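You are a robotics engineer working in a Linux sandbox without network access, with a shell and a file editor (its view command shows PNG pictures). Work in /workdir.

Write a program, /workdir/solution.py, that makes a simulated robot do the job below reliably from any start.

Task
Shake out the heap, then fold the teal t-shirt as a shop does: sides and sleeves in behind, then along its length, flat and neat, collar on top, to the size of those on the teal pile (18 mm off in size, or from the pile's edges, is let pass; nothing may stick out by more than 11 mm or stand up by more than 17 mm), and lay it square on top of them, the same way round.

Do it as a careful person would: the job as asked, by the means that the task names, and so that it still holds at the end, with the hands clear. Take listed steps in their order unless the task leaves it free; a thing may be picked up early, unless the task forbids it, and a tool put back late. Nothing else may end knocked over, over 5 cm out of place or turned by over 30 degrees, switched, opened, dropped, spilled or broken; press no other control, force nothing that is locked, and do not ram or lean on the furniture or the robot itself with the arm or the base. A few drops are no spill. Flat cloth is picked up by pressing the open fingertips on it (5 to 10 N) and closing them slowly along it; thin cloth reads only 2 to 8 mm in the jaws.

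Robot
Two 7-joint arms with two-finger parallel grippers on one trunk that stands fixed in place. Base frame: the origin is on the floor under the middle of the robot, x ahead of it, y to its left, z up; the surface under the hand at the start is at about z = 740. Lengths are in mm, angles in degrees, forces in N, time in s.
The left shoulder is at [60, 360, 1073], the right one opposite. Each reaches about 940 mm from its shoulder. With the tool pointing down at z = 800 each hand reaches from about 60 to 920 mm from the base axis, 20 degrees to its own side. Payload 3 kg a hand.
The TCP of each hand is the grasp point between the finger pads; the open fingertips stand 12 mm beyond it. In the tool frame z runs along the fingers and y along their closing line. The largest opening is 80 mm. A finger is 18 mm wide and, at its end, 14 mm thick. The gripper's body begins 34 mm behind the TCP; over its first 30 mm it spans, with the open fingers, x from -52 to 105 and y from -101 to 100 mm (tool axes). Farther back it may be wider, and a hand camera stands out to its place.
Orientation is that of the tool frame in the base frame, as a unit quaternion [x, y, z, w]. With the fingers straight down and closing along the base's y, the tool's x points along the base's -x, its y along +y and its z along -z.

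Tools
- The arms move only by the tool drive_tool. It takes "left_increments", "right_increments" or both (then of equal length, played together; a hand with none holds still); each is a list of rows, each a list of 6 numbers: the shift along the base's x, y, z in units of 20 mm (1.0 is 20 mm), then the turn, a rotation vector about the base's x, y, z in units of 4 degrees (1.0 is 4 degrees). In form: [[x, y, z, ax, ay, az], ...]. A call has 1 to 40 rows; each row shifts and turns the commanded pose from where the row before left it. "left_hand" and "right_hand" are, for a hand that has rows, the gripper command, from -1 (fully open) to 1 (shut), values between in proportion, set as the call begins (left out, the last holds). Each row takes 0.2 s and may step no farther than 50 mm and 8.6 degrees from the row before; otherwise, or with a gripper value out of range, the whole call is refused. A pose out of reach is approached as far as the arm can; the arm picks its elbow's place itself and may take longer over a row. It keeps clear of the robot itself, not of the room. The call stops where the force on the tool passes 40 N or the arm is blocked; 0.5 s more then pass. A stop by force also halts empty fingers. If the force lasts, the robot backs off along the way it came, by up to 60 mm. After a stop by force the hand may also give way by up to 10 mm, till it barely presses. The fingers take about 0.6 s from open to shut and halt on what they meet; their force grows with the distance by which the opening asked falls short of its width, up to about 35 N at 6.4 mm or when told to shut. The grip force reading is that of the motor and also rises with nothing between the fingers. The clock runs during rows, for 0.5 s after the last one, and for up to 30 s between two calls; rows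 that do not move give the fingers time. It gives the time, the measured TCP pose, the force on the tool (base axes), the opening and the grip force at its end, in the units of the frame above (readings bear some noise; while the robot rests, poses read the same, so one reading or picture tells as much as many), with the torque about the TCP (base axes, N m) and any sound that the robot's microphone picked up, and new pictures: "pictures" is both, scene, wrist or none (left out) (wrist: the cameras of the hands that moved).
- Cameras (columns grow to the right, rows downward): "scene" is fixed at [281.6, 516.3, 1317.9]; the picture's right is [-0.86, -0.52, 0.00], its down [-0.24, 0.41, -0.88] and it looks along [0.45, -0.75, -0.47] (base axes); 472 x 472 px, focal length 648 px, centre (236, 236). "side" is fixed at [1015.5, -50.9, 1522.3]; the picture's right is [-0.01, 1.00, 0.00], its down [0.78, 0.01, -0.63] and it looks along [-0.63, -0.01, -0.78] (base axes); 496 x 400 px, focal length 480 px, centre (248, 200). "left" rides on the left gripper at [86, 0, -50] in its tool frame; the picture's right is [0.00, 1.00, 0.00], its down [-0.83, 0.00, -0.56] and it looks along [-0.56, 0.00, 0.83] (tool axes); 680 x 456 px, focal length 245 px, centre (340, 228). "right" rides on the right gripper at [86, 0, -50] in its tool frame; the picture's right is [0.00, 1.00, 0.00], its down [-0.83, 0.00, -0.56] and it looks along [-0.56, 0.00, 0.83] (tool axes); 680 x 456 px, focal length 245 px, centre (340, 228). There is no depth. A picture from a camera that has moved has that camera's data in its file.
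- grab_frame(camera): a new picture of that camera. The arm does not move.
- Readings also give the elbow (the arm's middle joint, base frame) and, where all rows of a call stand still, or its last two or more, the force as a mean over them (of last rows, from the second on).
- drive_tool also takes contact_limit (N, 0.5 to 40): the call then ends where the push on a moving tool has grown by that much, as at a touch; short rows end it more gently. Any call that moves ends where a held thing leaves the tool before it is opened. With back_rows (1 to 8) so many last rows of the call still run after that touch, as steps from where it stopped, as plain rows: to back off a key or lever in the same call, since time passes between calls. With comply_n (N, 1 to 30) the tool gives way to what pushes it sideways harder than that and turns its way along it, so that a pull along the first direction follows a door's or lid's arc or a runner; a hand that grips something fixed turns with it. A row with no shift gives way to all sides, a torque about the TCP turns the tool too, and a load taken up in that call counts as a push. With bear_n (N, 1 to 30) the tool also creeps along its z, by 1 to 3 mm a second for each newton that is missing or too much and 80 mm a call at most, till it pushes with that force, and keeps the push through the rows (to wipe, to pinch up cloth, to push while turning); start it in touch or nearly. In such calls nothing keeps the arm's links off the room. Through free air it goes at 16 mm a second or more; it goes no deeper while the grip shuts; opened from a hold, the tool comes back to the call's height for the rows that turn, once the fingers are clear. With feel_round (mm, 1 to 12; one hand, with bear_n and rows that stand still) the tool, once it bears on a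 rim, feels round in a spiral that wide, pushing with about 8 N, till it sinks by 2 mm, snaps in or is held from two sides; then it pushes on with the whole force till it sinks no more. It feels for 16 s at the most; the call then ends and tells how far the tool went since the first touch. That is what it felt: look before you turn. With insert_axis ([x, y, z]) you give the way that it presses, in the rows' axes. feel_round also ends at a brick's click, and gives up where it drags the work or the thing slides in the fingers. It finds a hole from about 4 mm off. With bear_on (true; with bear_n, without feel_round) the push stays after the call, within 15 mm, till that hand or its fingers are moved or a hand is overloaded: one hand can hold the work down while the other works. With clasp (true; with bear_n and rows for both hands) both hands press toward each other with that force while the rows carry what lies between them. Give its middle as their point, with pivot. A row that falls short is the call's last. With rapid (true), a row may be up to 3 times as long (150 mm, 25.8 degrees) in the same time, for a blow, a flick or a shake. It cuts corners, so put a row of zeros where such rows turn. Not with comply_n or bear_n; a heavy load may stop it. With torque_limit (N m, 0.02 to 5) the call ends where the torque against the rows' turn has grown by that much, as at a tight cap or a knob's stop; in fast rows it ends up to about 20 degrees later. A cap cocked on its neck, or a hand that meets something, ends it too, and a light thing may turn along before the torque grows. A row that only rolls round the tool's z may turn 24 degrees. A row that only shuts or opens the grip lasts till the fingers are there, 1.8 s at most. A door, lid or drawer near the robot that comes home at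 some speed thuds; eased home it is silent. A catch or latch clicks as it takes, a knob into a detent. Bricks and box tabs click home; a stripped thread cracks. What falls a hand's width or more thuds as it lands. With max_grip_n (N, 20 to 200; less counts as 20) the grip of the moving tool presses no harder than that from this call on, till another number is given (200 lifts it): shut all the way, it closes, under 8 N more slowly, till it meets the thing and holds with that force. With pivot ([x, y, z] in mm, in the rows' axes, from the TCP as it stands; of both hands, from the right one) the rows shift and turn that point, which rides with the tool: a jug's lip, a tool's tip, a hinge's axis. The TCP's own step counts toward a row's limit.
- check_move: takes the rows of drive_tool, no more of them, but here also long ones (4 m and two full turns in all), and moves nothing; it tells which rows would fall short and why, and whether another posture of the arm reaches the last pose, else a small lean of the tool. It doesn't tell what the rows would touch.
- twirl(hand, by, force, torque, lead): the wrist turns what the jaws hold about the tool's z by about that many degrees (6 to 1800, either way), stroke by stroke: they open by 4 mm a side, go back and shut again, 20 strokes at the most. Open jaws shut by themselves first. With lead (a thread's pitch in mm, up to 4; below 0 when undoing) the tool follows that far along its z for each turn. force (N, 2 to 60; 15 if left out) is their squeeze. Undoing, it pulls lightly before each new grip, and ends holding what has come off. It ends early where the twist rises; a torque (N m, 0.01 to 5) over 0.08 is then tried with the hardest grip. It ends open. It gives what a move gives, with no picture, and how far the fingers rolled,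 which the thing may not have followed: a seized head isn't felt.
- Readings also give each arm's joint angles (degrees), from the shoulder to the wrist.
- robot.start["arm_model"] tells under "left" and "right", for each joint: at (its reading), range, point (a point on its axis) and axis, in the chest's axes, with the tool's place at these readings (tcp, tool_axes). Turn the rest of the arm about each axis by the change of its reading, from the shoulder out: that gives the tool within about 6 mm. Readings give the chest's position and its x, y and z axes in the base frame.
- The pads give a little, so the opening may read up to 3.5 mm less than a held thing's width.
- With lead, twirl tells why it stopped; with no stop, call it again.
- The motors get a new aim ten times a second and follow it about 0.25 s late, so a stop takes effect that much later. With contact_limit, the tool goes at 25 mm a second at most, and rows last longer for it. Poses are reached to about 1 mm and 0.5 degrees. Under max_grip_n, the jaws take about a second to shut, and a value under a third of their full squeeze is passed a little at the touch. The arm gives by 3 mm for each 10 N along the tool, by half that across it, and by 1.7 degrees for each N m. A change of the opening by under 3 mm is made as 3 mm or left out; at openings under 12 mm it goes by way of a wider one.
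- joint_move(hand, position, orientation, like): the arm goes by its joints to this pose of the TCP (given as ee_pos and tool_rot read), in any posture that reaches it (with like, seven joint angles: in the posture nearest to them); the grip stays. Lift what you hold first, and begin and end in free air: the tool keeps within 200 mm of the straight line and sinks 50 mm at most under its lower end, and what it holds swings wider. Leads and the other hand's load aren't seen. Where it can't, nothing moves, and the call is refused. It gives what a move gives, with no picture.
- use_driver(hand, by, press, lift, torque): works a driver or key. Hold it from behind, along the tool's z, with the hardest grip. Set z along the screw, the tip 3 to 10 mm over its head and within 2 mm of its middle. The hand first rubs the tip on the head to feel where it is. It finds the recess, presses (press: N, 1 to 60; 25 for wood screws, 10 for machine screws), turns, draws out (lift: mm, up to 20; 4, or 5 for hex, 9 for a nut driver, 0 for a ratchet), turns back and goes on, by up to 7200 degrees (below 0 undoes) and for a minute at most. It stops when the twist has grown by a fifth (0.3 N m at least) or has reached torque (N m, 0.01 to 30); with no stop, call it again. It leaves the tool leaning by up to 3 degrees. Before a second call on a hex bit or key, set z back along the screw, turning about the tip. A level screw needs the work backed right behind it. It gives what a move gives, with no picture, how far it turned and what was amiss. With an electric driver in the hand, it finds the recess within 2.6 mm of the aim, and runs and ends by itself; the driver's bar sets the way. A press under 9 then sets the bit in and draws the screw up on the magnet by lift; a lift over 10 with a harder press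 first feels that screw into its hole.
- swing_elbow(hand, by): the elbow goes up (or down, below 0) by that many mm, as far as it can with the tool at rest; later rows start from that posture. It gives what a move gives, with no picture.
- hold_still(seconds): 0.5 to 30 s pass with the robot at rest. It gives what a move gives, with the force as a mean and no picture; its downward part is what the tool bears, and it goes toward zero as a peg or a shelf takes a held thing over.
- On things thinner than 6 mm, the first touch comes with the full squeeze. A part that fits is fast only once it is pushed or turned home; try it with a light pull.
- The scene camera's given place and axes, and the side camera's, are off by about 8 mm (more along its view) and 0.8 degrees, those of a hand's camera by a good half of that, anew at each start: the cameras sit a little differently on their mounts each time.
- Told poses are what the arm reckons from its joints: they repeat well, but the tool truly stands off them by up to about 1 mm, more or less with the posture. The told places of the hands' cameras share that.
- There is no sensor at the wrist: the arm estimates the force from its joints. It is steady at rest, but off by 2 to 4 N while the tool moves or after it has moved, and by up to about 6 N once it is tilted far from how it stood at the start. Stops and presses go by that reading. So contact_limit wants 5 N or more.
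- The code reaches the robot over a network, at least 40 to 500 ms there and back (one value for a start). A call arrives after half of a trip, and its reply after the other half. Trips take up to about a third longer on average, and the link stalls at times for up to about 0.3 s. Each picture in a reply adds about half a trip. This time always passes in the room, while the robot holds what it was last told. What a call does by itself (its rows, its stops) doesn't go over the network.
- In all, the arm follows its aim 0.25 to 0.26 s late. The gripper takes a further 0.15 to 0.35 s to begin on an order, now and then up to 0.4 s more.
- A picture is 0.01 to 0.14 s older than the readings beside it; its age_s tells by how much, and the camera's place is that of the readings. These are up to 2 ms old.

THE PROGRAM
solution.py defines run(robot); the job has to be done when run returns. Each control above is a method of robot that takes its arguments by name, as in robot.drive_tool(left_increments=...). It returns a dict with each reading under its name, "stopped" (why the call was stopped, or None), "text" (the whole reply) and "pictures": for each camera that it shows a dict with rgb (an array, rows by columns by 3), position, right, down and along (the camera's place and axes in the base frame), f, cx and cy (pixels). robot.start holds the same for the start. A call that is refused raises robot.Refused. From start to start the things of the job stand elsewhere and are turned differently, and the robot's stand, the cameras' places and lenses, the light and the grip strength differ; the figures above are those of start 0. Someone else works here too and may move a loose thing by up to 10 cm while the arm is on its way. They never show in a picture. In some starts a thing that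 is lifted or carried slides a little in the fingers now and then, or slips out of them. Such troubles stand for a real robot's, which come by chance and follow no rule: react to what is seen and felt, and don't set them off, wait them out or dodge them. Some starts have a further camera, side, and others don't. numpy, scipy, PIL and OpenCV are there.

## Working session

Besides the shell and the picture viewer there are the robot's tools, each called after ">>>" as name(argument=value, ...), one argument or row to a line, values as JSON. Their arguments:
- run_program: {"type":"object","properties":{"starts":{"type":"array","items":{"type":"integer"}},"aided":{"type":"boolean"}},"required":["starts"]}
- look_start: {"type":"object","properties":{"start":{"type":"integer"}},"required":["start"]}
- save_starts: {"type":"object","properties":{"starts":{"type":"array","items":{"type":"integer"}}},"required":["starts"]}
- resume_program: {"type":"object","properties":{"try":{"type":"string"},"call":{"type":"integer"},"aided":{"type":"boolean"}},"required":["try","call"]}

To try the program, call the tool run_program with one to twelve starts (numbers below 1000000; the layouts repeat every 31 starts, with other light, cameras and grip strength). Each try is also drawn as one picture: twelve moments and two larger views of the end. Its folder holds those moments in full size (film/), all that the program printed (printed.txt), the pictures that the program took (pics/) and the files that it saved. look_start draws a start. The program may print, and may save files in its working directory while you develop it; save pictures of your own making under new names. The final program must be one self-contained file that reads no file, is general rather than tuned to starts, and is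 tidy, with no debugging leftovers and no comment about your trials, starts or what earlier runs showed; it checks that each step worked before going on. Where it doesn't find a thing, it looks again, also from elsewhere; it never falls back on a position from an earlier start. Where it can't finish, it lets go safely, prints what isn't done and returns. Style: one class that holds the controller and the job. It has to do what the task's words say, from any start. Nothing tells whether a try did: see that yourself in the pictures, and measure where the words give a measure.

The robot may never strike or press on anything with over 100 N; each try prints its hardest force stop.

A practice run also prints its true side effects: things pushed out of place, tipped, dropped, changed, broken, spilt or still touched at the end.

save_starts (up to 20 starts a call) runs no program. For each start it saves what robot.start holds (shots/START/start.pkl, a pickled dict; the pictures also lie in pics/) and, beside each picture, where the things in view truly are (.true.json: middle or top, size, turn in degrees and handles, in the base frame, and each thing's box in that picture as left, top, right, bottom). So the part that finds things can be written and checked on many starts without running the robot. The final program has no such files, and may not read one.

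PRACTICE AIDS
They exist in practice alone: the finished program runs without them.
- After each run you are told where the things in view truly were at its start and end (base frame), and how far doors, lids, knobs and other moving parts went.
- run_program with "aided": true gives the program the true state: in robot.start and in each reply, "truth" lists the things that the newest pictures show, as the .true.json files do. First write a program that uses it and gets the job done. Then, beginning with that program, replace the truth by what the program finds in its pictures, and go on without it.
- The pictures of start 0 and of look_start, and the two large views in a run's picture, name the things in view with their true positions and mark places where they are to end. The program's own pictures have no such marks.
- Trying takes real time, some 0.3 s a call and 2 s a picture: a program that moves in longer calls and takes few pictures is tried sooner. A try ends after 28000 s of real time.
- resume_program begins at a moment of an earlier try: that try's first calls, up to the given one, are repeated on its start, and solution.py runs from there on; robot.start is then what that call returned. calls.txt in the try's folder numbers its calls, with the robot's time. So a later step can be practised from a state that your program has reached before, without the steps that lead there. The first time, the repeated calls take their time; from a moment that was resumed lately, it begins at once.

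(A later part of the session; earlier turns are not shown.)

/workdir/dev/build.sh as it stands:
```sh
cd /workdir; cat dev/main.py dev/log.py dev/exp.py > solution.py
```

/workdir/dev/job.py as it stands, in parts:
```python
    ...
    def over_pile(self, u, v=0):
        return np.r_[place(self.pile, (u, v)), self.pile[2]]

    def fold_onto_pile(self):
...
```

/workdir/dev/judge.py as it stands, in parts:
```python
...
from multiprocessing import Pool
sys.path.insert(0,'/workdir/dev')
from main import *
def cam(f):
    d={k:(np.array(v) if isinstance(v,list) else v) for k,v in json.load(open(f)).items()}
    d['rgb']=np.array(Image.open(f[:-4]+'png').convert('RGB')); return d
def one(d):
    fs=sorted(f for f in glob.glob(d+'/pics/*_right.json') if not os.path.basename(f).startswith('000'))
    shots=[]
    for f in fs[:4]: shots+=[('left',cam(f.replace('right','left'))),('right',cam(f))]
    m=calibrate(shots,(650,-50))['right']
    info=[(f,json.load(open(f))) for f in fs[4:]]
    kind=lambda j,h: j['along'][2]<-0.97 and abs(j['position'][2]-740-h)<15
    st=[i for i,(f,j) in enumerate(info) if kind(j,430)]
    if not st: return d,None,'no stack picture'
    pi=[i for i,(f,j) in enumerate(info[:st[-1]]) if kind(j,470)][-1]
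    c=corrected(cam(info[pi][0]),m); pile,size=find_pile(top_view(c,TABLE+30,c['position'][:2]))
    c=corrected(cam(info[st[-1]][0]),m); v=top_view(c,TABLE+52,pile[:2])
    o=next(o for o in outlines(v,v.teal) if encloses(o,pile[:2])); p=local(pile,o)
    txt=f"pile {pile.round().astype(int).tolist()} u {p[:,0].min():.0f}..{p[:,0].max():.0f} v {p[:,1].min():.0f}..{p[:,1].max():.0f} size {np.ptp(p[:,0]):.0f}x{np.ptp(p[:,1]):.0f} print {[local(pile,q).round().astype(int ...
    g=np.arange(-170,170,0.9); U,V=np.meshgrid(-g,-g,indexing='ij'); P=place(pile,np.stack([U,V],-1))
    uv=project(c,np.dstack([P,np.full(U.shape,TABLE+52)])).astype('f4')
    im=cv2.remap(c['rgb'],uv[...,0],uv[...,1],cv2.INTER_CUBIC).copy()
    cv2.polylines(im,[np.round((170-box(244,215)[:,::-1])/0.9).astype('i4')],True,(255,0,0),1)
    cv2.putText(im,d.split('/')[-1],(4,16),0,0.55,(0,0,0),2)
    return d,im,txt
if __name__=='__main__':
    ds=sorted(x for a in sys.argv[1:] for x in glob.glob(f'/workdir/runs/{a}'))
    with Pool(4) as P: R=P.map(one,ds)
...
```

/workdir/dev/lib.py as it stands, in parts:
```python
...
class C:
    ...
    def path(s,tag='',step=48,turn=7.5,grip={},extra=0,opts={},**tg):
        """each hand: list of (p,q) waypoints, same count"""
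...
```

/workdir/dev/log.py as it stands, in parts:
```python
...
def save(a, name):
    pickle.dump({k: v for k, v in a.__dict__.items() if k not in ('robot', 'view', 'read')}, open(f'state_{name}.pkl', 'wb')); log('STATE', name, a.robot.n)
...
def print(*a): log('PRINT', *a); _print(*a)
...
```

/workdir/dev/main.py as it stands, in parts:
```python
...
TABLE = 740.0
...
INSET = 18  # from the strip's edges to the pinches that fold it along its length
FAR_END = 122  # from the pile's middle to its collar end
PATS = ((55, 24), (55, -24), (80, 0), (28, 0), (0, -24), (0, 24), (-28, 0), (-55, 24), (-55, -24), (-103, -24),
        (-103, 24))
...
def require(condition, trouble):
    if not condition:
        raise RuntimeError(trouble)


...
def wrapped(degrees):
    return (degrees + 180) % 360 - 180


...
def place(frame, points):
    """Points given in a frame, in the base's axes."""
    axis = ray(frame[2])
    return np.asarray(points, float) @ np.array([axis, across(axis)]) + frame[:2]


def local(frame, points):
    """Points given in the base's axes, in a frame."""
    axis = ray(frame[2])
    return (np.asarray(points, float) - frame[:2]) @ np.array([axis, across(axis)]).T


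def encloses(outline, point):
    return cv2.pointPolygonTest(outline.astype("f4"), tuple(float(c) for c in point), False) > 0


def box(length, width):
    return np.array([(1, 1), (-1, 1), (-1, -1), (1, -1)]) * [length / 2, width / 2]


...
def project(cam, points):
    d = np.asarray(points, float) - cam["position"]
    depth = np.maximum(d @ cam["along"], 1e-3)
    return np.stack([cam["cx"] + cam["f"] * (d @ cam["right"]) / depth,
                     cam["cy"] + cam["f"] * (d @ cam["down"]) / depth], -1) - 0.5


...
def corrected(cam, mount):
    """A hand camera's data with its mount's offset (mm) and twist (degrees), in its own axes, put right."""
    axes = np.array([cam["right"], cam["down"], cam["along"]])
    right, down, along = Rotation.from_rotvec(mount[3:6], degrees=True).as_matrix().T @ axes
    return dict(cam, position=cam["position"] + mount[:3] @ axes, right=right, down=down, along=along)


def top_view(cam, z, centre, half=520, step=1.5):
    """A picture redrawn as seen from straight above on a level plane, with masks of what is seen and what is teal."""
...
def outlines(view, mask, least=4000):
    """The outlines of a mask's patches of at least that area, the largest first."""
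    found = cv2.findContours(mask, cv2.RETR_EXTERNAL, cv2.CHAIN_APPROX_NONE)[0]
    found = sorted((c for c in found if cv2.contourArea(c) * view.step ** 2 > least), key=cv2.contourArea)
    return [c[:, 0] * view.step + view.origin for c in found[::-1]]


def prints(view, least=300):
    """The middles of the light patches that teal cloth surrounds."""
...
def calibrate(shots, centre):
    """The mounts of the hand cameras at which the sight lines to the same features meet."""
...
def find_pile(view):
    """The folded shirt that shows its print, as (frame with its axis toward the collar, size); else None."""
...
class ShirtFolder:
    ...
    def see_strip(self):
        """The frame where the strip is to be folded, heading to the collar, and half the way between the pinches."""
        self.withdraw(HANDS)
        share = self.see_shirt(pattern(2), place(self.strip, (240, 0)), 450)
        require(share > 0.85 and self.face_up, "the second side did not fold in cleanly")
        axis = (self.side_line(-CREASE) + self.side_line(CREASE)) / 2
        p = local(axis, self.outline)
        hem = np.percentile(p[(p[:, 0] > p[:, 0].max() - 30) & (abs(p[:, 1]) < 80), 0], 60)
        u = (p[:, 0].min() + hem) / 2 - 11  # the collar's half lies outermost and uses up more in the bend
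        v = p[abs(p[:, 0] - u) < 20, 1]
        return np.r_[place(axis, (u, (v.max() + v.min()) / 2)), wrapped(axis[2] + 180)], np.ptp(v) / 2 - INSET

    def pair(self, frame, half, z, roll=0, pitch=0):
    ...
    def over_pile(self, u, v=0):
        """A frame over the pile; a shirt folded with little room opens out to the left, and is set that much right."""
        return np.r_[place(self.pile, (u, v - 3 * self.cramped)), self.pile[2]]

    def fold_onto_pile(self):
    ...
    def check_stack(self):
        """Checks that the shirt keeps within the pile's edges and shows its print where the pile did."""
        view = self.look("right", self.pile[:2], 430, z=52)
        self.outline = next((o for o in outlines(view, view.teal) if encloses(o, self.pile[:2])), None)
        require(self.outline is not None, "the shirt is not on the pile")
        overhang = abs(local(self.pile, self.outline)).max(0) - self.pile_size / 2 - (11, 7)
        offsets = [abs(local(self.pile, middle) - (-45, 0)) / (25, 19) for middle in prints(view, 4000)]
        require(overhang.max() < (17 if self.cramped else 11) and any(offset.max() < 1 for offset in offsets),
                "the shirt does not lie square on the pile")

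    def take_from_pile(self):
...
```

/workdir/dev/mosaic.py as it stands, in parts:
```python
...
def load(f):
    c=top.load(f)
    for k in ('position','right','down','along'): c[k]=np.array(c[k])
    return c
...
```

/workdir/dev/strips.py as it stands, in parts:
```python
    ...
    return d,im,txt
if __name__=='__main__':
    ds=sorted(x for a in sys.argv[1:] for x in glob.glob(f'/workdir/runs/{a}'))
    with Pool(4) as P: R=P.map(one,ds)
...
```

View /tmp/m.png

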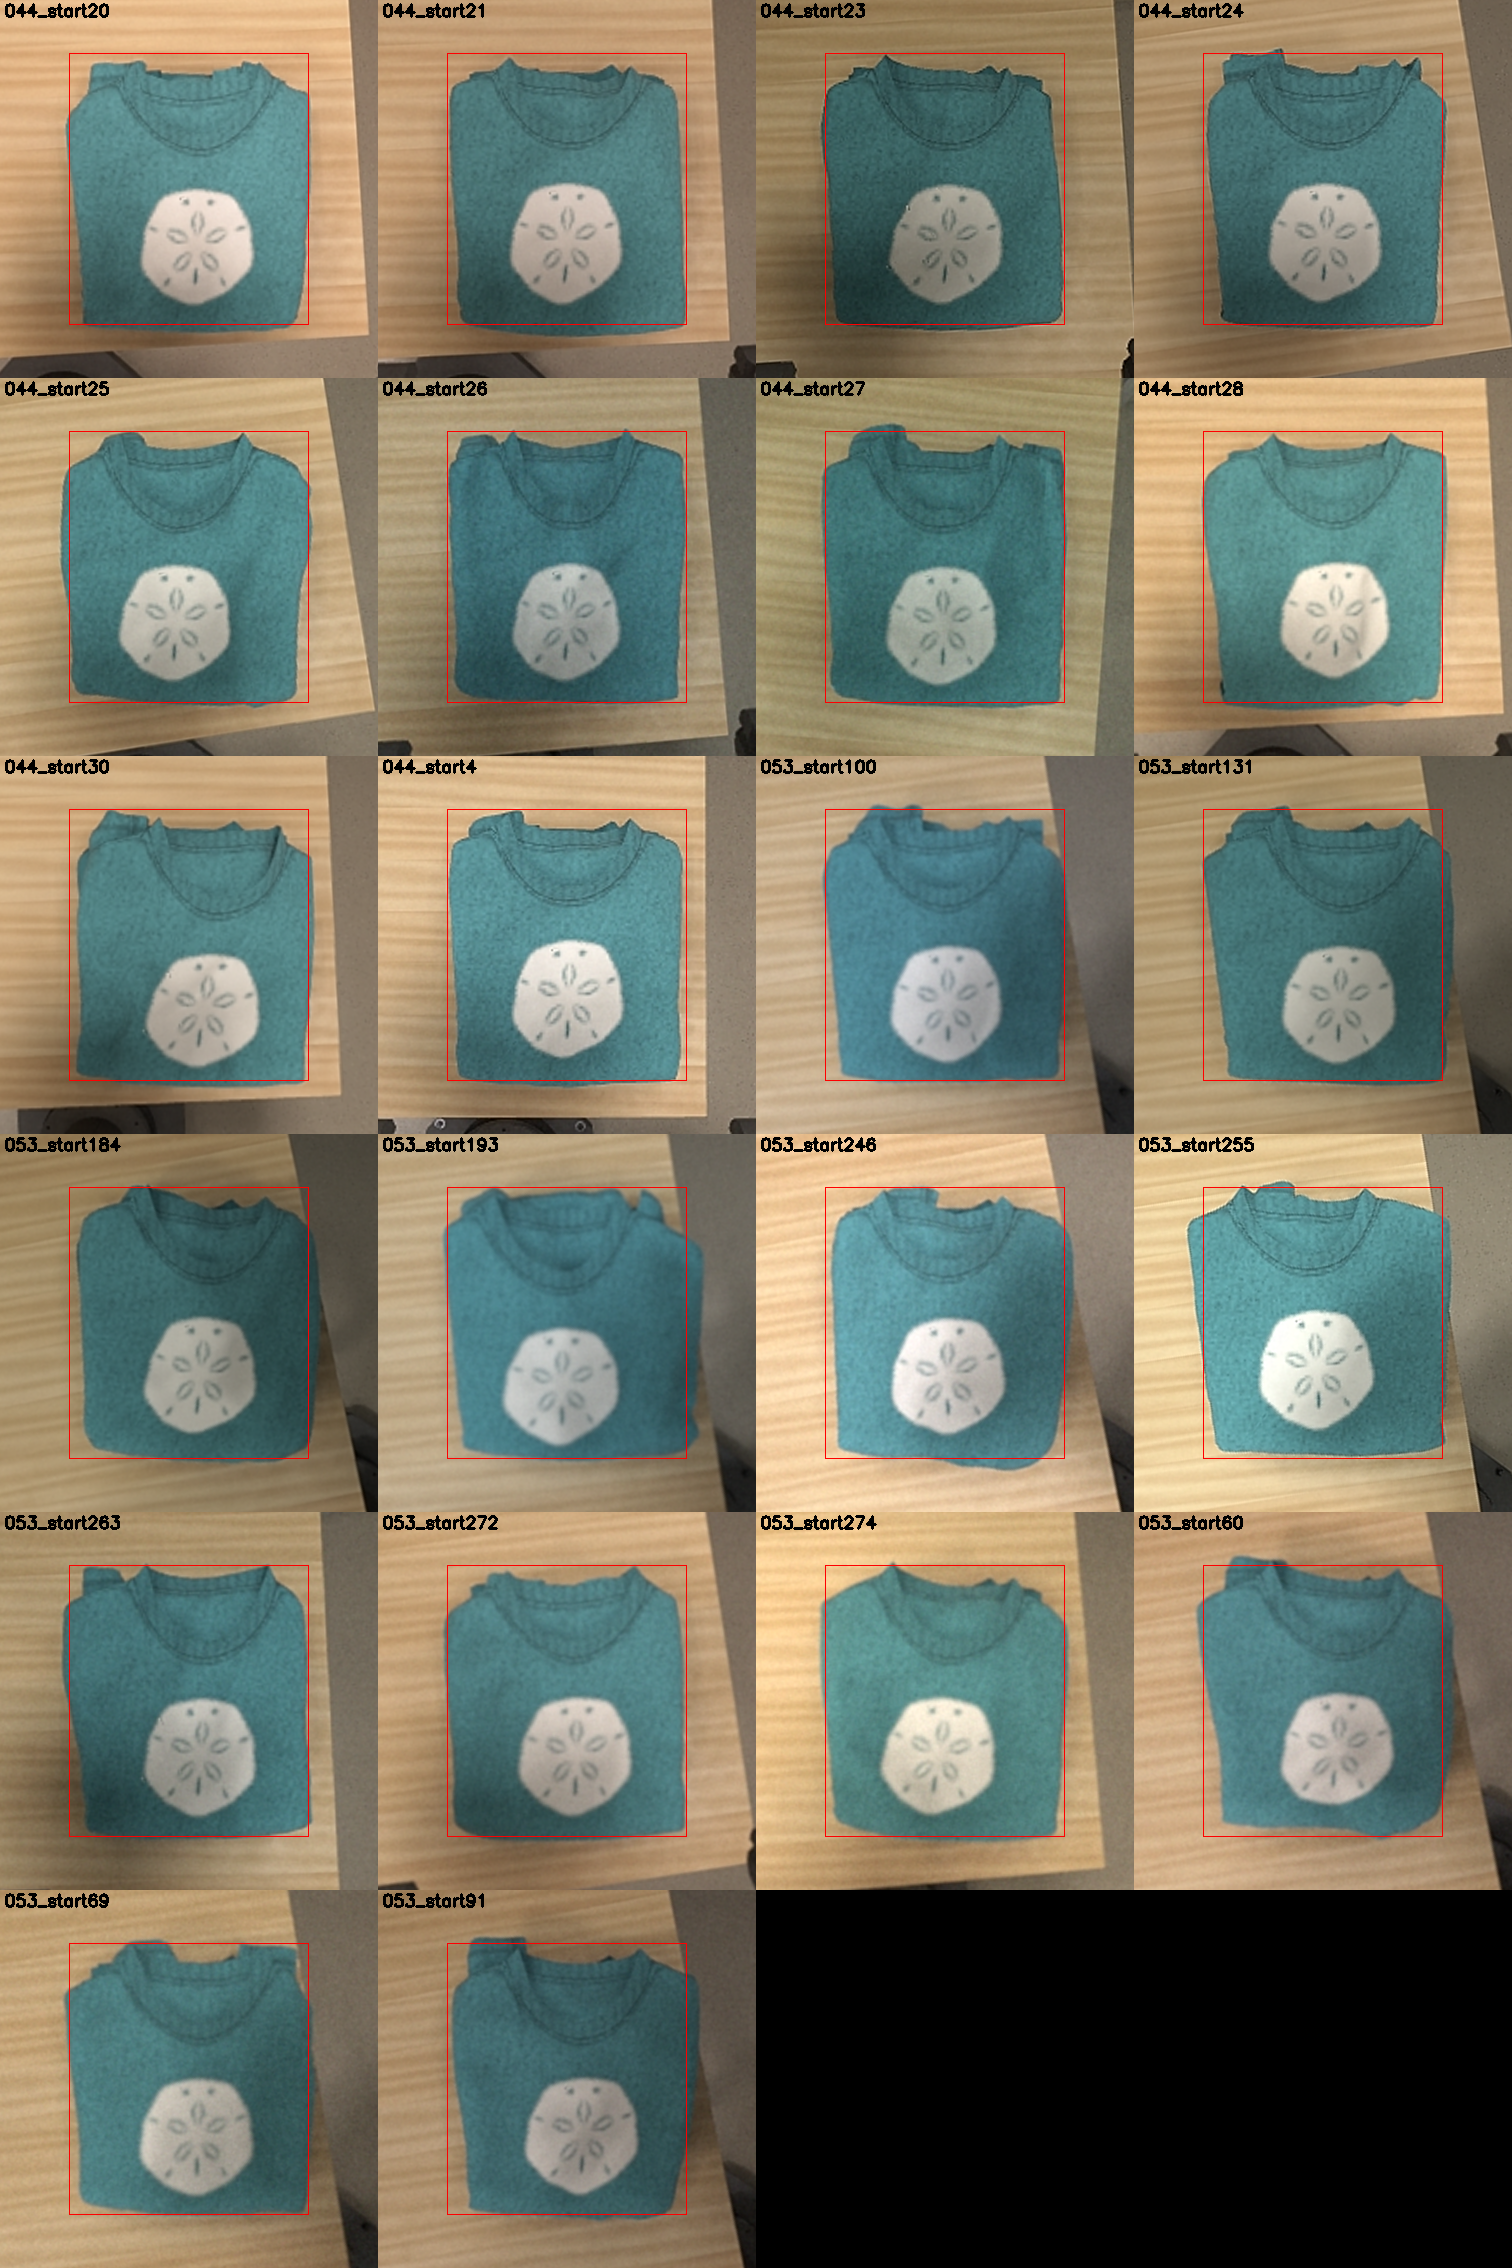

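```bash
cd /workdir; python3 - <<'EOF'
s=open('dev/main.py').read()
def rep(a,b):
    global s
    assert s.count(a)==1,a
    s=s.replace(a,b)
rep('''FAR_END = 122  # from the pile's middle to its collar end
''','''SLEW = 1  # of the fold along the length, because the near side's flap slides out farther in the bend
FAR_END = 122  # from the pile's middle to its collar end
PRINT_TO_COLLAR = 166
''')
rep('''        u = (p[:, 0].min() + hem) / 2 - 11  # the collar's half lies outermost and uses up more in the bend
        v = p[abs(p[:, 0] - u) < 20, 1]
        return np.r_[place(axis, (u, (v.max() + v.min()) / 2)), wrapped(axis[2] + 180)], np.ptp(v) / 2 - INSET
''','''        short = 6 if self.cramped else 10  # the collar's half lies outermost and uses up more in the bend
        u = (p[:, 0].min() + hem) / 2 - short
        v = p[abs(p[:, 0] - u) < 20, 1]
        return np.r_[place(axis, (u, (v.max() + v.min()) / 2)), wrapped(axis[2] + 180 + SLEW)], np.ptp(v) / 2 - INSET
''')
rep('''        """A frame over the pile; a shirt folded with little room opens out to the left, and is set that much right."""
        return np.r_[place(self.pile, (u, v - 3 * self.cramped)), self.pile[2]]
''','''        return np.r_[place(self.pile, (u, v)), self.pile[2]]
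''')
rep('''        """Checks that the shirt keeps within the pile's edges and shows its print where the pile did."""
''','''        """Checks that the shirt keeps within the pile's edges, shows its print where the pile did and hides its hem."""
''')
rep('''        overhang = abs(local(self.pile, self.outline)).max(0) - self.pile_size / 2 - (11, 7)
        offsets = [abs(local(self.pile, middle) - (-45, 0)) / (25, 19) for middle in prints(view, 4000)]
        require(overhang.max() < (17 if self.cramped else 11) and any(offset.max() < 1 for offset in offsets),
                "the shirt does not lie square on the pile")
''','''        p, limit = local(self.pile, self.outline), 17 if self.cramped else 11
        overhang = abs(p).max(0) - self.pile_size / 2 - (11, 7)
        middles = [local(self.pile, middle) for middle in prints(view, 4000)]
        middles = [middle for middle in middles if (abs(middle - (-45, 0)) < (25, 19)).all()]
        require(overhang.max() < limit and middles, "the shirt does not lie square on the pile")
        require(p[:, 0].max() - middles[0][0] - PRINT_TO_COLLAR < limit, "the hem sticks out past the collar")
''')
open('dev/main.py','w').write(s)
EOF
awk 'length>120' dev/main.py; cp dev/main.py dev/main_055.py; cp dev/main.py solution.py
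cat > /tmp/t_check.py <<'EOF'
import sys,glob,json,os,numpy as np
sys.path.insert(0,'/workdir/dev')
from main import *
from judge import cam
for d in ['054_start315','054_start317','054_start318','054_start321']:
    d='/workdir/runs/'+d
    fs=sorted(f for f in glob.glob(d+'/pics/*_right.json') if not os.path.basename(f).startswith('000'))
    shots=[]
    for f in fs[:4]: shots+=[('left',cam(f.replace('right','left'))),('right',cam(f))]
    m=calibrate(shots,(650,-50))['right']
    info=[(f,json.load(open(f))) for f in fs[4:]]
    kind=lambda j,h: j['along'][2]<-0.97 and abs(j['position'][2]-740-h)<15
    st=[i for i,(f,j) in enumerate(info) if kind(j,430)][-1]
    pi=[i for i,(f,j) in enumerate(info[:st]) if kind(j,470)][-1]
    S=ShirtFolder.__new__(ShirtFolder); S.cramped='317' in d
    c=corrected(cam(info[pi][0]),m); S.pile,S.pile_size=find_pile(top_view(c,TABLE+30,c['position'][:2]))
    c2=corrected(cam(info[st][0]),m); S.look=lambda h,p,height,z: top_view(c2,TABLE+z,p)
    try: S.check_stack(); print(d,'passes')
    except RuntimeError as e: print(d,e)
EOF
python3 /tmp/t_check.py
```

```text
/workdir/runs/054_start315 the hem sticks out past the collar
/workdir/runs/054_start317 the hem sticks out past the collar
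/workdir/runs/054_start318 passes
/workdir/runs/054_start321 passes
```

>>> run_program(
  starts=[322,323,324,325,326,327,328,329,330,331,332,333],
)

```text
start 322: the program ran to its end; ended at 198 s after 78 calls; force stops 1, the hardest at 40 N; side effects: none; picture: runs/055_start322/film.png
truly, at the start (base frame, mm): teal t-shirt middle [683.0, -41.0, 770.0], its own corners (two of the hem, then the upper outer ends) [[614.0, 1.0, 742.0], [663.0, -65.0, 745.0], [646.0, -120.0, 741.0], [655.0, 60.0, 741.0]], the middle of its top edge [770.0, -93.0, 749.0], 18% lying open; folded teal t-shirt middle [612.0, -330.0, 771.0], turned -83.0 degrees; folded teal t-shirt middle [624.0, -320.0, 750.0], turned -86.0 degrees
truly, at the end (base frame, mm): teal t-shirt middle [591.0, -333.0, 793.0], its own corners (two of the hem, then the upper outer ends) [[720.0, -289.0, 789.0], [697.0, -364.0, 793.0], [626.0, -306.0, 801.0], [627.0, -358.0, 787.0]], the middle of its top edge [710.0, -325.0, 794.0], 27% lying open; folded teal t-shirt middle [612.0, -330.0, 771.0], turned -83.0 degrees; folded teal t-shirt middle [624.0, -320.0, 750.0], turned -86.0 degrees

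start 323: the program ran to its end; ended at 223 s after 92 calls; force stops 1, the hardest at 40 N; side effects: none; picture: runs/055_start323/film.png
truly, at the start (base frame, mm): teal t-shirt middle [684.0, -28.0, 770.0], its own corners (two of the hem, then the upper outer ends) [[621.0, 22.0, 742.0], [662.0, -50.0, 745.0], [638.0, -102.0, 741.0], [669.0, 75.0, 741.0]], the middle of its top edge [764.0, -91.0, 749.0], 18% lying open; folded teal t-shirt middle [773.0, -313.0, 771.0], turned -98.0 degrees; folded teal t-shirt middle [782.0, -318.0, 750.0], turned -100.0 degrees
truly, at the end (base frame, mm): teal t-shirt middle [758.0, -316.0, 793.0], its own corners (two of the hem, then the upper outer ends) [[896.0, -287.0, 789.0], [858.0, -365.0, 797.0], [799.0, -292.0, 794.0], [787.0, -331.0, 792.0]], the middle of its top edge [877.0, -326.0, 795.0], 27% lying open; folded teal t-shirt middle [767.0, -319.0, 771.0], turned -94.0 degrees; folded teal t-shirt middle [776.0, -320.0, 750.0], turned -97.0 degrees

start 324: the program ran to its end; ended at 618 s after 260 calls; force stops 0; side effects: none; picture: runs/055_start324/film.png
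truly, at the start (base frame, mm): teal t-shirt middle [678.0, -37.0, 770.0], its own corners (two of the hem, then the upper outer ends) [[605.0, -5.0, 742.0], [663.0, -64.0, 745.0], [653.0, -120.0, 741.0], [638.0, 60.0, 741.0]], the middle of its top edge [772.0, -77.0, 749.0], 18% lying open; folded teal t-shirt middle [720.0, -341.0, 771.0], turned -89.0 degrees; folded teal t-shirt middle [728.0, -337.0, 750.0], turned -92.0 degrees
truly, at the end (base frame, mm): teal t-shirt middle [702.0, -340.0, 793.0], its own corners (two of the hem, then the upper outer ends) [[832.0, -290.0, 788.0], [822.0, -370.0, 800.0], [740.0, -318.0, 792.0], [748.0, -360.0, 797.0]], the middle of its top edge [818.0, -349.0, 797.0], 27% lying open; folded teal t-shirt middle [712.0, -334.0, 771.0], turned -88.0 degrees; folded teal t-shirt middle [718.0, -330.0, 750.0], turned -90.0 degrees
Setback: the shirt does not lie square on the pile.
Setback: the hands did not hold a sleeve and the hem.
Setback: the hands did not hold a sleeve and the hem.
Setback: the hands did not hold a sleeve and the hem.

start 325: the program ran to its end; ended at 996 s after 424 calls; force stops 0; side effects: none; picture: runs/055_start325/film.png
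truly, at the start (base frame, mm): teal t-shirt middle [546.0, -63.0, 770.0], its own corners (two of the hem, then the upper outer ends) [[474.0, -29.0, 742.0], [530.0, -89.0, 745.0], [519.0, -145.0, 741.0], [508.0, 35.0, 741.0]], the middle of its top edge [639.0, -105.0, 749.0], 17% lying open; folded teal t-shirt middle [582.0, -354.0, 771.0], turned -91.0 degrees; folded teal t-shirt middle [591.0, -352.0, 750.0], turned -94.0 degrees
truly, at the end (base frame, mm): teal t-shirt middle [483.0, 127.0, 752.0], its own corners (two of the hem, then the upper outer ends) [[490.0, -117.0, 745.0], [444.0, -128.0, 746.0], [455.0, 228.0, 741.0], [629.0, 214.0, 743.0]], the middle of its top edge [470.0, 323.0, 772.0], 39% lying open; folded teal t-shirt middle [583.0, -354.0, 771.0], turned -91.0 degrees; folded teal t-shirt middle [591.0, -352.0, 750.0], turned -94.0 degrees
Setback: the first side did not fold in cleanly.
Setback: the shirt does not lie square on the pile.
Setback: the shirt did not fall open.
Setback: the hands did not hold a sleeve and the hem.
Setback: the hands did not hold a sleeve and the hem.
Setback: the hands did not hold a sleeve and the hem.
Setback: the hands did not hold a sleeve and the hem.
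Setback: the hands did not hold a sleeve and the hem.
Setback: the hands did not hold a sleeve and the hem.
Setback: the hands did not hold a sleeve and the hem.
Setback: the hands did not hold a sleeve and the hem.
Setback: the hands did not hold a sleeve and the hem.
Setback: the hands did not hold a sleeve and the hem.
Setback: the hands did not hold a sleeve and the hem.
Not done: the shirt does not lie folded on the pile.

start 326: the program ran to its end; ended at 737 s after 323 calls; force stops 1, the hardest at 40 N; side effects: none; picture: runs/055_start326/film.png
truly, at the start (base frame, mm): teal t-shirt middle [617.0, 8.0, 770.0], its own corners (two of the hem, then the upper outer ends) [[539.0, 27.0, 742.0], [607.0, -21.0, 745.0], [607.0, -77.0, 741.0], [560.0, 96.0, 741.0]], the middle of its top edge [717.0, -14.0, 749.0], 18% lying open; folded teal t-shirt middle [621.0, -215.0, 771.0], turned -93.0 degrees; folded teal t-shirt middle [630.0, -215.0, 750.0], turned -96.0 degrees
truly, at the end (base frame, mm): teal t-shirt middle [607.0, -217.0, 793.0], its own corners (two of the hem, then the upper outer ends) [[724.0, -184.0, 786.0], [695.0, -289.0, 796.0], [641.0, -216.0, 799.0], [659.0, -247.0, 789.0]], the middle of its top edge [726.0, -244.0, 790.0], 27% lying open; folded teal t-shirt middle [621.0, -215.0, 771.0], turned -93.0 degrees; folded teal t-shirt middle [630.0, -215.0, 750.0], turned -96.0 degrees
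Setback: the shirt did not fall open.
Setback: the shirt did not fall open.
Setback: the shirt did not fall open.
Setback: the hands did not hold a sleeve and the hem.
Setback: the hands did not hold a sleeve and the hem.
Setback: the hands did not hold a sleeve and the hem.
Setback: the hands did not hold a sleeve and the hem.
Setback: the shirt does not lie flat.
Setback: the shirt does not lie flat.
Setback: the hands did not hold a sleeve and the hem.

start 327: the program ran to its end; ended at 195 s after 77 calls; force stops 0; side effects: none; picture: runs/055_start327/film.png
truly, at the start (base frame, mm): teal t-shirt middle [645.0, 54.0, 770.0], its own corners (two of the hem, then the upper outer ends) [[571.0, 85.0, 742.0], [630.0, 27.0, 745.0], [621.0, -29.0, 741.0], [604.0, 150.0, 741.0]], the middle of its top edge [740.0, 15.0, 749.0], 18% lying open; folded teal t-shirt middle [679.0, -209.0, 771.0], turned -93.0 degrees; folded teal t-shirt middle [689.0, -209.0, 750.0], turned -96.0 degrees
truly, at the end (base frame, mm): teal t-shirt middle [668.0, -210.0, 793.0], its own corners (two of the hem, then the upper outer ends) [[776.0, -199.0, 789.0], [776.0, -262.0, 786.0], [720.0, -180.0, 802.0], [703.0, -232.0, 794.0]], the middle of its top edge [791.0, -219.0, 787.0], 27% lying open; folded teal t-shirt middle [680.0, -209.0, 771.0], turned -93.0 degrees; folded teal t-shirt middle [689.0, -209.0, 750.0], turned -96.0 degrees

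start 328: the program ran to its end; ended at 191 s after 80 calls; force stops 0; side effects: none; picture: runs/055_start328/film.png
truly, at the start (base frame, mm): teal t-shirt middle [594.0, 110.0, 770.0], its own corners (two of the hem, then the upper outer ends) [[517.0, 134.0, 742.0], [582.0, 82.0, 745.0], [579.0, 25.0, 741.0], [543.0, 202.0, 741.0]], the middle of its top edge [692.0, 81.0, 749.0], 18% lying open; folded teal t-shirt middle [572.0, -134.0, 771.0], turned -91.0 degrees; folded teal t-shirt middle [581.0, -131.0, 750.0], turned -93.0 degrees
truly, at the end (base frame, mm): teal t-shirt middle [556.0, -132.0, 793.0], its own corners (two of the hem, then the upper outer ends) [[683.0, -91.0, 785.0], [649.0, -200.0, 792.0], [580.0, -103.0, 795.0], [584.0, -143.0, 790.0]], the middle of its top edge [675.0, -143.0, 785.0], 27% lying open; folded teal t-shirt middle [572.0, -134.0, 771.0], turned -91.0 degrees; folded teal t-shirt middle [581.0, -131.0, 750.0], turned -93.0 degrees

start 329: the program ran to its end; ended at 190 s after 77 calls; force stops 0; side effects: none; picture: runs/055_start329/film.png
truly, at the start (base frame, mm): teal t-shirt middle [673.0, -84.0, 770.0], its own corners (two of the hem, then the upper outer ends) [[597.0, -58.0, 742.0], [660.0, -112.0, 745.0], [655.0, -168.0, 741.0], [624.0, 9.0, 741.0]], the middle of its top edge [770.0, -115.0, 749.0], 18% lying open; folded teal t-shirt middle [592.0, -371.0, 771.0], turned -81.0 degrees; folded teal t-shirt middle [604.0, -359.0, 750.0], turned -84.0 degrees
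truly, at the end (base frame, mm): teal t-shirt middle [583.0, -373.0, 793.0], its own corners (two of the hem, then the upper outer ends) [[698.0, -337.0, 789.0], [708.0, -440.0, 786.0], [614.0, -337.0, 801.0], [618.0, -388.0, 788.0]], the middle of its top edge [705.0, -344.0, 793.0], 28% lying open; folded teal t-shirt middle [593.0, -371.0, 771.0], turned -81.0 degrees; folded teal t-shirt middle [604.0, -359.0, 750.0], turned -84.0 degrees

start 330: the program ran to its end; ended at 176 s after 79 calls; force stops 0; side effects: none; picture: runs/055_start330/film.png
truly, at the start (base frame, mm): teal t-shirt middle [604.0, -68.0, 770.0], its own corners (two of the hem, then the upper outer ends) [[526.0, -51.0, 742.0], [595.0, -97.0, 745.0], [596.0, -154.0, 741.0], [545.0, 19.0, 741.0]], the middle of its top edge [704.0, -87.0, 749.0], 18% lying open; folded teal t-shirt middle [558.0, -373.0, 771.0], turned -92.0 degrees; folded teal t-shirt middle [567.0, -372.0, 750.0], turned -95.0 degrees
truly, at the end (base frame, mm): teal t-shirt middle [546.0, -367.0, 792.0], its own corners (two of the hem, then the upper outer ends) [[676.0, -325.0, 795.0], [646.0, -432.0, 796.0], [587.0, -323.0, 795.0], [600.0, -380.0, 794.0]], the middle of its top edge [659.0, -367.0, 792.0], 27% lying open; folded teal t-shirt middle [558.0, -373.0, 771.0], turned -92.0 degrees; folded teal t-shirt middle [567.0, -372.0, 750.0], turned -95.0 degrees

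start 331: the program ran to its end; ended at 203 s after 78 calls; force stops 1, the hardest at 40 N; side effects: none; picture: runs/055_start331/film.png
truly, at the start (base frame, mm): teal t-shirt middle [573.0, 7.0, 770.0], its own corners (two of the hem, then the upper outer ends) [[500.0, 40.0, 742.0], [558.0, -20.0, 745.0], [547.0, -76.0, 741.0], [534.0, 104.0, 741.0]], the middle of its top edge [667.0, -34.0, 749.0], 18% lying open; folded teal t-shirt middle [559.0, -295.0, 771.0], turned -91.0 degrees; folded teal t-shirt middle [568.0, -292.0, 750.0], turned -93.0 degrees
truly, at the end (base frame, mm): teal t-shirt middle [546.0, -293.0, 793.0], its own corners (two of the hem, then the upper outer ends) [[674.0, -249.0, 787.0], [663.0, -339.0, 799.0], [585.0, -252.0, 796.0], [590.0, -275.0, 786.0]], the middle of its top edge [666.0, -303.0, 794.0], 27% lying open; folded teal t-shirt middle [559.0, -295.0, 771.0], turned -91.0 degrees; folded teal t-shirt middle [568.0, -292.0, 750.0], turned -93.0 degrees

start 332: the program ran to its end; ended at 193 s after 79 calls; force stops 0; side effects: none; picture: runs/055_start332/film.png
truly, at the start (base frame, mm): teal t-shirt middle [526.0, 42.0, 770.0], its own corners (two of the hem, then the upper outer ends) [[446.0, 51.0, 742.0], [519.0, 12.0, 745.0], [526.0, -45.0, 741.0], [458.0, 122.0, 741.0]], the middle of its top edge [627.0, 32.0, 749.0], 18% lying open; folded teal t-shirt middle [457.0, -307.0, 771.0], turned -90.0 degrees; folded teal t-shirt middle [466.0, -304.0, 750.0], turned -93.0 degrees
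truly, at the end (base frame, mm): teal t-shirt middle [439.0, -308.0, 793.0], its own corners (two of the hem, then the upper outer ends) [[564.0, -254.0, 787.0], [543.0, -357.0, 786.0], [489.0, -275.0, 797.0], [466.0, -334.0, 791.0]], the middle of its top edge [557.0, -319.0, 783.0], 27% lying open; folded teal t-shirt middle [457.0, -307.0, 771.0], turned -90.0 degrees; folded teal t-shirt middle [466.0, -304.0, 750.0], turned -93.0 degrees

start 333: the program ran to its end; ended at 186 s after 81 calls; force stops 0; side effects: none; picture: runs/055_start333/film.png
truly, at the start (base frame, mm): teal t-shirt middle [601.0, -4.0, 770.0], its own corners (two of the hem, then the upper outer ends) [[528.0, 29.0, 742.0], [586.0, -31.0, 745.0], [576.0, -87.0, 741.0], [561.0, 93.0, 741.0]], the middle of its top edge [695.0, -44.0, 749.0], 18% lying open; folded teal t-shirt middle [595.0, -263.0, 771.0], turned -92.0 degrees; folded teal t-shirt middle [604.0, -262.0, 750.0], turned -95.0 degrees
truly, at the end (base frame, mm): teal t-shirt middle [583.0, -262.0, 793.0], its own corners (two of the hem, then the upper outer ends) [[712.0, -217.0, 789.0], [700.0, -311.0, 792.0], [627.0, -220.0, 797.0], [610.0, -275.0, 801.0]], the middle of its top edge [704.0, -276.0, 789.0], 27% lying open; folded teal t-shirt middle [595.0, -263.0, 771.0], turned -92.0 degrees; folded teal t-shirt middle [604.0, -262.0, 750.0], turned -95.0 degrees
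```

```bash
cd /workdir; cat > dev/judge.py <<'EOF'
import sys,glob,json,os,numpy as np,cv2
from PIL import Image
from multiprocessing import Pool
sys.path.insert(0,'/workdir/dev')
from main import *
def cam(f):
    d={k:(np.array(v) if isinstance(v,list) else v) for k,v in json.load(open(f)).items()}
    d['rgb']=np.array(Image.open(f[:-4]+'png').convert('RGB')); return d
def mounts(d):
    fs=sorted(f for f in glob.glob(d+'/pics/*_right.json') if not os.path.basename(f).startswith('000'))
    shots=[]
    for f in fs[:4]: shots+=[('left',cam(f.replace('right','left'))),('right',cam(f))]
    return calibrate(shots,(650,-50)),fs
def one(d):
    m,fs=mounts(d); m=m['right']
    info=[(f,json.load(open(f))) for f in fs[4:]]
    kind=lambda j,h: j['along'][2]<-0.97 and abs(j['position'][2]-740-h)<15
    st=[i for i,(f,j) in enumerate(info) if kind(j,430)]
    if not st: return [(d,None,'no stack picture')]
    out=[]
    for n,s in enumerate(st):
        pi=[i for i,(f,j) in enumerate(info[:s]) if kind(j,470)][-1]
        c=corrected(cam(info[pi][0]),m); found=find_pile(top_view(c,TABLE+30,c['position'][:2]))
        if not found: continue
        pile,size=found
        c=corrected(cam(info[s][0]),m); v=top_view(c,TABLE+52,pile[:2])
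        o=next(o for o in outlines(v,v.teal) if encloses(o,pile[:2])); p=local(pile,o)
        pr=[local(pile,q).round().astype(int).tolist() for q in prints(v,4000)]
        txt=f"{n+1}/{len(st)} pile {pile.round().astype(int).tolist()} {size.round().astype(int).tolist()} u {p[:,0].min():.0f}..{p[:,0].max():.0f} v {p[:,1].min():.0f}..{p[:,1].max():.0f} size {np.ptp(p[:,0]):.0f}x{np.ptp(p[:,1]):.0f} print {pr} jut {[round(p[:,0].max()-q[0]-166) for q in pr]}"
        g=np.arange(-170,170,0.9); U,V=np.meshgrid(-g,-g,indexing='ij'); P=place(pile,np.stack([U,V],-1))
        uv=project(c,np.dstack([P,np.full(U.shape,TABLE+52)])).astype('f4')
        im=cv2.remap(c['rgb'],uv[...,0],uv[...,1],cv2.INTER_CUBIC).copy()
        cv2.polylines(im,[np.round((170-box(244,215)[:,::-1])/0.9).astype('i4')],True,(255,0,0),1)
        cv2.putText(im,d.split('/')[-1]+f' {n+1}/{len(st)}',(4,16),0,0.55,(0,0,0),2)
        out.append((d,im,txt))
    return out
if __name__=='__main__':
    ds=sorted(x for a in sys.argv[1:] for x in glob.glob(f'/workdir/runs/{a}'))
    with Pool(4) as P: R=P.map(one,ds)
    ims=[]
    for d,im,t in sum(R,[]):
        print(d.split('/')[-1],t)
        if im is not None: ims.append(im)
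    while len(ims)%5: ims.append(ims[0]*0)
    Image.fromarray(np.vstack([np.hstack(ims[i:i+5]) for i in range(0,len(ims),5)])).save('/tmp/m.png')
EOF
python3 dev/judge.py '055_start*'; cat dev/tails.py | head -60
```

```text
055_start322 1/1 pile [610, -332, 5] [221, 198] u -129..111 v -108..103 size 240x211 print [[-52, 0]] jut [-3]
055_start323 1/1 pile [613, -312, -9] [232, 201] u -126..116 v -100..112 size 242x212 print [[-45, 4]] jut [-5]
055_start324 1/2 pile [601, -342, -1] [224, 200] u -125..116 v -119..109 size 241x228 print [[-55, 0]] jut [5]
055_start324 2/2 pile [601, -343, -1] [224, 199] u -128..118 v -109..100 size 246x210 print [[-44, -12]] jut [-4]
055_start325 1/1 pile [580, -355, -3] [222, 199] u -128..109 v -118..103 size 237x221 print [[-46, -6]] jut [-11]
055_start326 1/1 pile [619, -216, -5] [223, 200] u -125..123 v -108..105 size 248x213 print [[-42, 2]] jut [-1]
055_start327 1/1 pile [679, -210, -5] [223, 200] u -124..121 v -109..107 size 245x216 print [[-42, -2]] jut [-3]
055_start328 1/1 pile [570, -135, -3] [222, 199] u -126..114 v -109..107 size 240x216 print [[-51, 3]] jut [-1]
055_start329 1/1 pile [593, -372, 7] [222, 199] u -120..123 v -107..113 size 243x219 print [[-47, 10]] jut [4]
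055_start330 1/1 pile [557, -374, -4] [221, 198] u -126..115 v -98..116 size 240x214 print [[-45, 1]] jut [-6]
055_start331 1/1 pile [557, -295, -2] [223, 199] u -125..119 v -105..104 size 244x209 print [[-46, 1]] jut [-1]
055_start332 1/1 pile [455, -307, -2] [222, 199] u -128..109 v -111..103 size 237x214 print [[-48, -4]] jut [-9]
055_start333 1/1 pile [594, -263, -4] [224, 200] u -125..120 v -101..104 size 245x204 print [[-46, -5]] jut [0]
import sys,re,os; sys.path.insert(0,'/workdir/dev')
from t_fit import *
# tails.py RUN tag hand cols size half [starts] : top views of the pictures taken in calls whose tag matches, with true corners
run,tag,hand,cols,size,half=sys.argv[1],sys.argv[2],sys.argv[3],int(sys.argv[4]),int(sys.argv[5]),float(sys.argv[6])
only=sys.argv[7].split(',') if len(sys.argv)>7 else None
ims=[]
for d in sorted(glob.glob(f'/workdir/runs/{run}_*'),key=lambda d:int(d.split('start')[-1].split('_')[0])):
    st=d.split('start')[-1]
    if only and st not in only: continue
    L=open(d+'/log.txt').read().split('\n')
    fs=sorted(glob.glob(d+f'/pics/*_{hand}.png'))
    cams=[(f,load(f)) for f in fs]
    for i,l in enumerate(L):
        if l.startswith('#') and tag in l and i+2<len(L) and L[i+2].startswith('      T'):
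            tcp=np.array(eval(re.search(hand[0]+r':(\[[^\]]*\])',l).group(1)))
            T=[np.array(eval(x)) for x in re.findall(r'\[[^\]]*\]',L[i+2])][:5]
            cand=[(f,c) for f,c in cams if np.linalg.norm(c['position']-tcp)<115]
            if not cand: continue
            f,c=cand[0]; cams=[x for x in cams if x[0]>f]
            v=TopView(c,744,c['position'][:2],half,2*half/size)
            nxt=[m for m in L[i+1:i+12] if 'pinch/pinch r1' in m]
            pts=[(p[:2],col) for p,col in zip(T,[(255,0,0),(255,128,0),(255,255,0),(0,255,0),(0,0,255)])]
            if nxt: pts.append((np.array(eval(re.search(r'[lr]:(\[[^\]]*\])',nxt[0]).group(1)))[:2],(255,0,255)))
            ims.append(show(v,[],pts,f'{st} {l.split()[0]}',size))
sheet(ims,cols)
```

View /tmp/m.png

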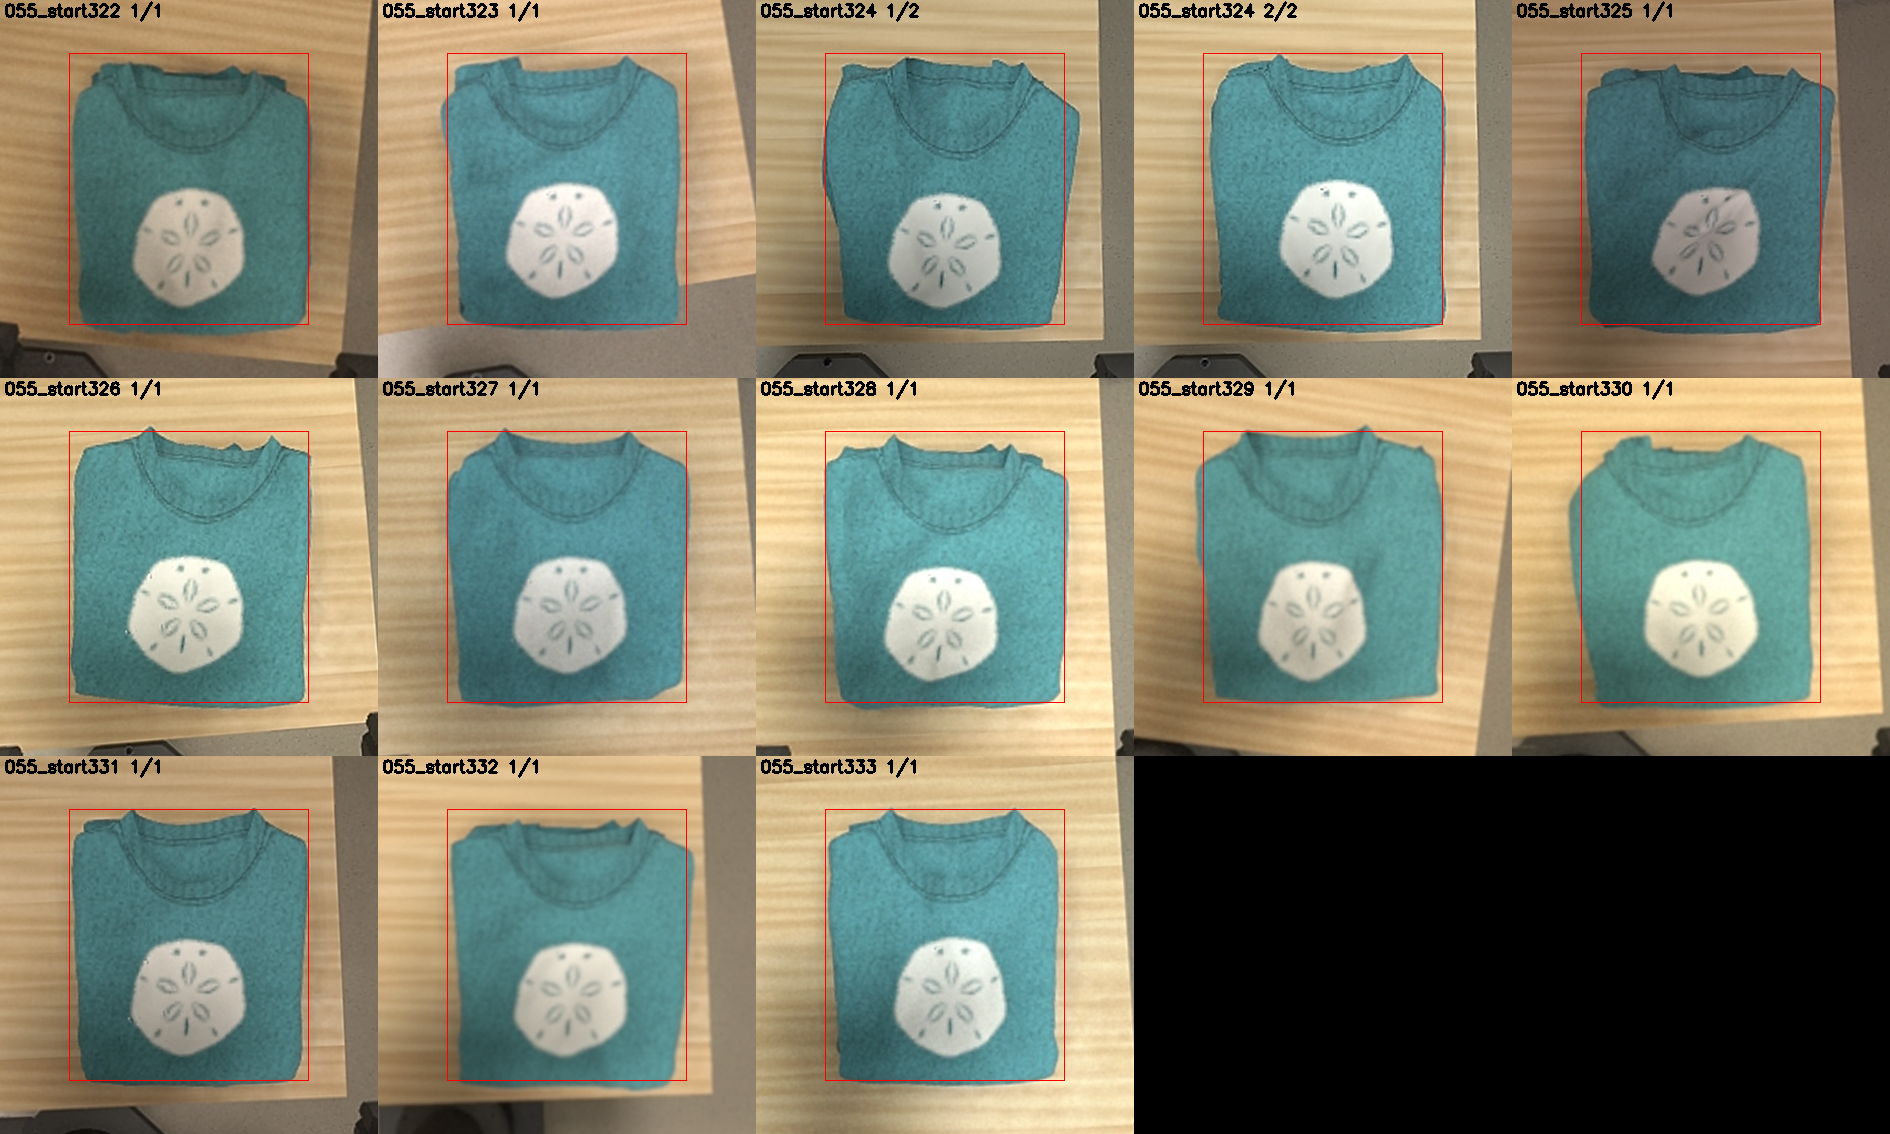

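```bash
cd /workdir; cat > dev/seq.py <<'EOF'
import sys,glob,json,os,numpy as np,cv2
from PIL import Image
sys.path.insert(0,'/workdir/dev')
from main import *
from judge import cam,mounts
d='/workdir/runs/'+sys.argv[1]; a,b=int(sys.argv[2]),int(sys.argv[3]); cols=int(sys.argv[4]) if len(sys.argv)>4 else 6
M,_=mounts(d)
fs=sorted(f for f in glob.glob(d+'/pics/*.json') if not os.path.basename(f).startswith('000'))
ims=[]
for f in fs:
    n=int(os.path.basename(f)[:3]); h='left' if 'left' in f else 'right'
    j=json.load(open(f))
    if not a<=n<=b or j['along'][2]>-0.97: continue
    H=round((j['position'][2]-740)/10)*10
    if H==470 and h=='right': continue
    c=corrected(cam(f),M[h])
    X,Y=np.meshgrid(np.arange(880,280,-2.0),np.arange(560,-240,-2.0),indexing='ij')
    uv=project(c,np.dstack([X,Y,np.full(X.shape,744)])).astype('f4')
    im=cv2.remap(c['rgb'],uv[...,0],uv[...,1],cv2.INTER_LINEAR).copy()
    cv2.putText(im,f'{n} {h} {H}',(4,16),0,0.55,(255,255,0),2); ims.append(im)
print(len(ims))
while len(ims)%cols: ims.append(ims[0]*0)
Image.fromarray(np.vstack([np.hstack(ims[i:i+cols]) for i in range(0,len(ims),cols)])).save('/tmp/q.png')
EOF
ls runs/055_start325/pics | grep png | tr '\n' ' ' | head -c 3000; python3 dev/seq.py 055_start325 60 999 6
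```

```text
000_left.png 000_right.png 000_scene.png 000_side.png 001_left.png 001_right.png 002_left.png 002_right.png 003_left.png 003_right.png 005_left.png 005_right.png 006_left.png 006_right.png 008_left.png 008_right.png 018_right.png 030_left.png 044_left.png 044_right.png 057_left.png 057_right.png 065_left.png 065_right.png 066_left.png 066_right.png 076_right.png 087_left.png 100_left.png 100_right.png 112_left.png 112_right.png 123_left.png 123_right.png 132_left.png 132_right.png 136_left.png 136_right.png 144_right.png 165_left.png 165_right.png 184_left.png 184_right.png 185_left.png 185_right.png 193_right.png 200_left.png 200_right.png 201_left.png 201_right.png 209_right.png 219_left.png 227_left.png 227_right.png 228_left.png 228_right.png 235_right.png 245_left.png 253_left.png 253_right.png 254_left.png 254_right.png 261_right.png 271_left.png 279_left.png 279_right.png 280_left.png 280_right.png 287_right.png 297_left.png 304_left.png 304_right.png 305_left.png 305_right.png 313_right.png 323_left.png 330_left.png 330_right.png 331_left.png 331_right.png 339_right.png 348_left.png 355_left.png 355_right.png 357_left.png 357_right.png 364_right.png 374_left.png 381_left.png 381_right.png 382_left.png 382_right.png 389_right.png 399_left.png 406_left.png 406_right.png 407_left.png 407_right.png 415_right.png 424_left.png 431_left.png 431_right.png 432_left.png 432_right.png 440_right.png 449_left.png 456_left.png 456_right.png 457_left.png 457_right.png 465_right.png 474_left.png 43
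```

View /tmp/q.png

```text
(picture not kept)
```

```bash
cd /workdir; python3 dev/seq.py 055_start326 0 999 6
```

```text
38
```

View /tmp/q.png

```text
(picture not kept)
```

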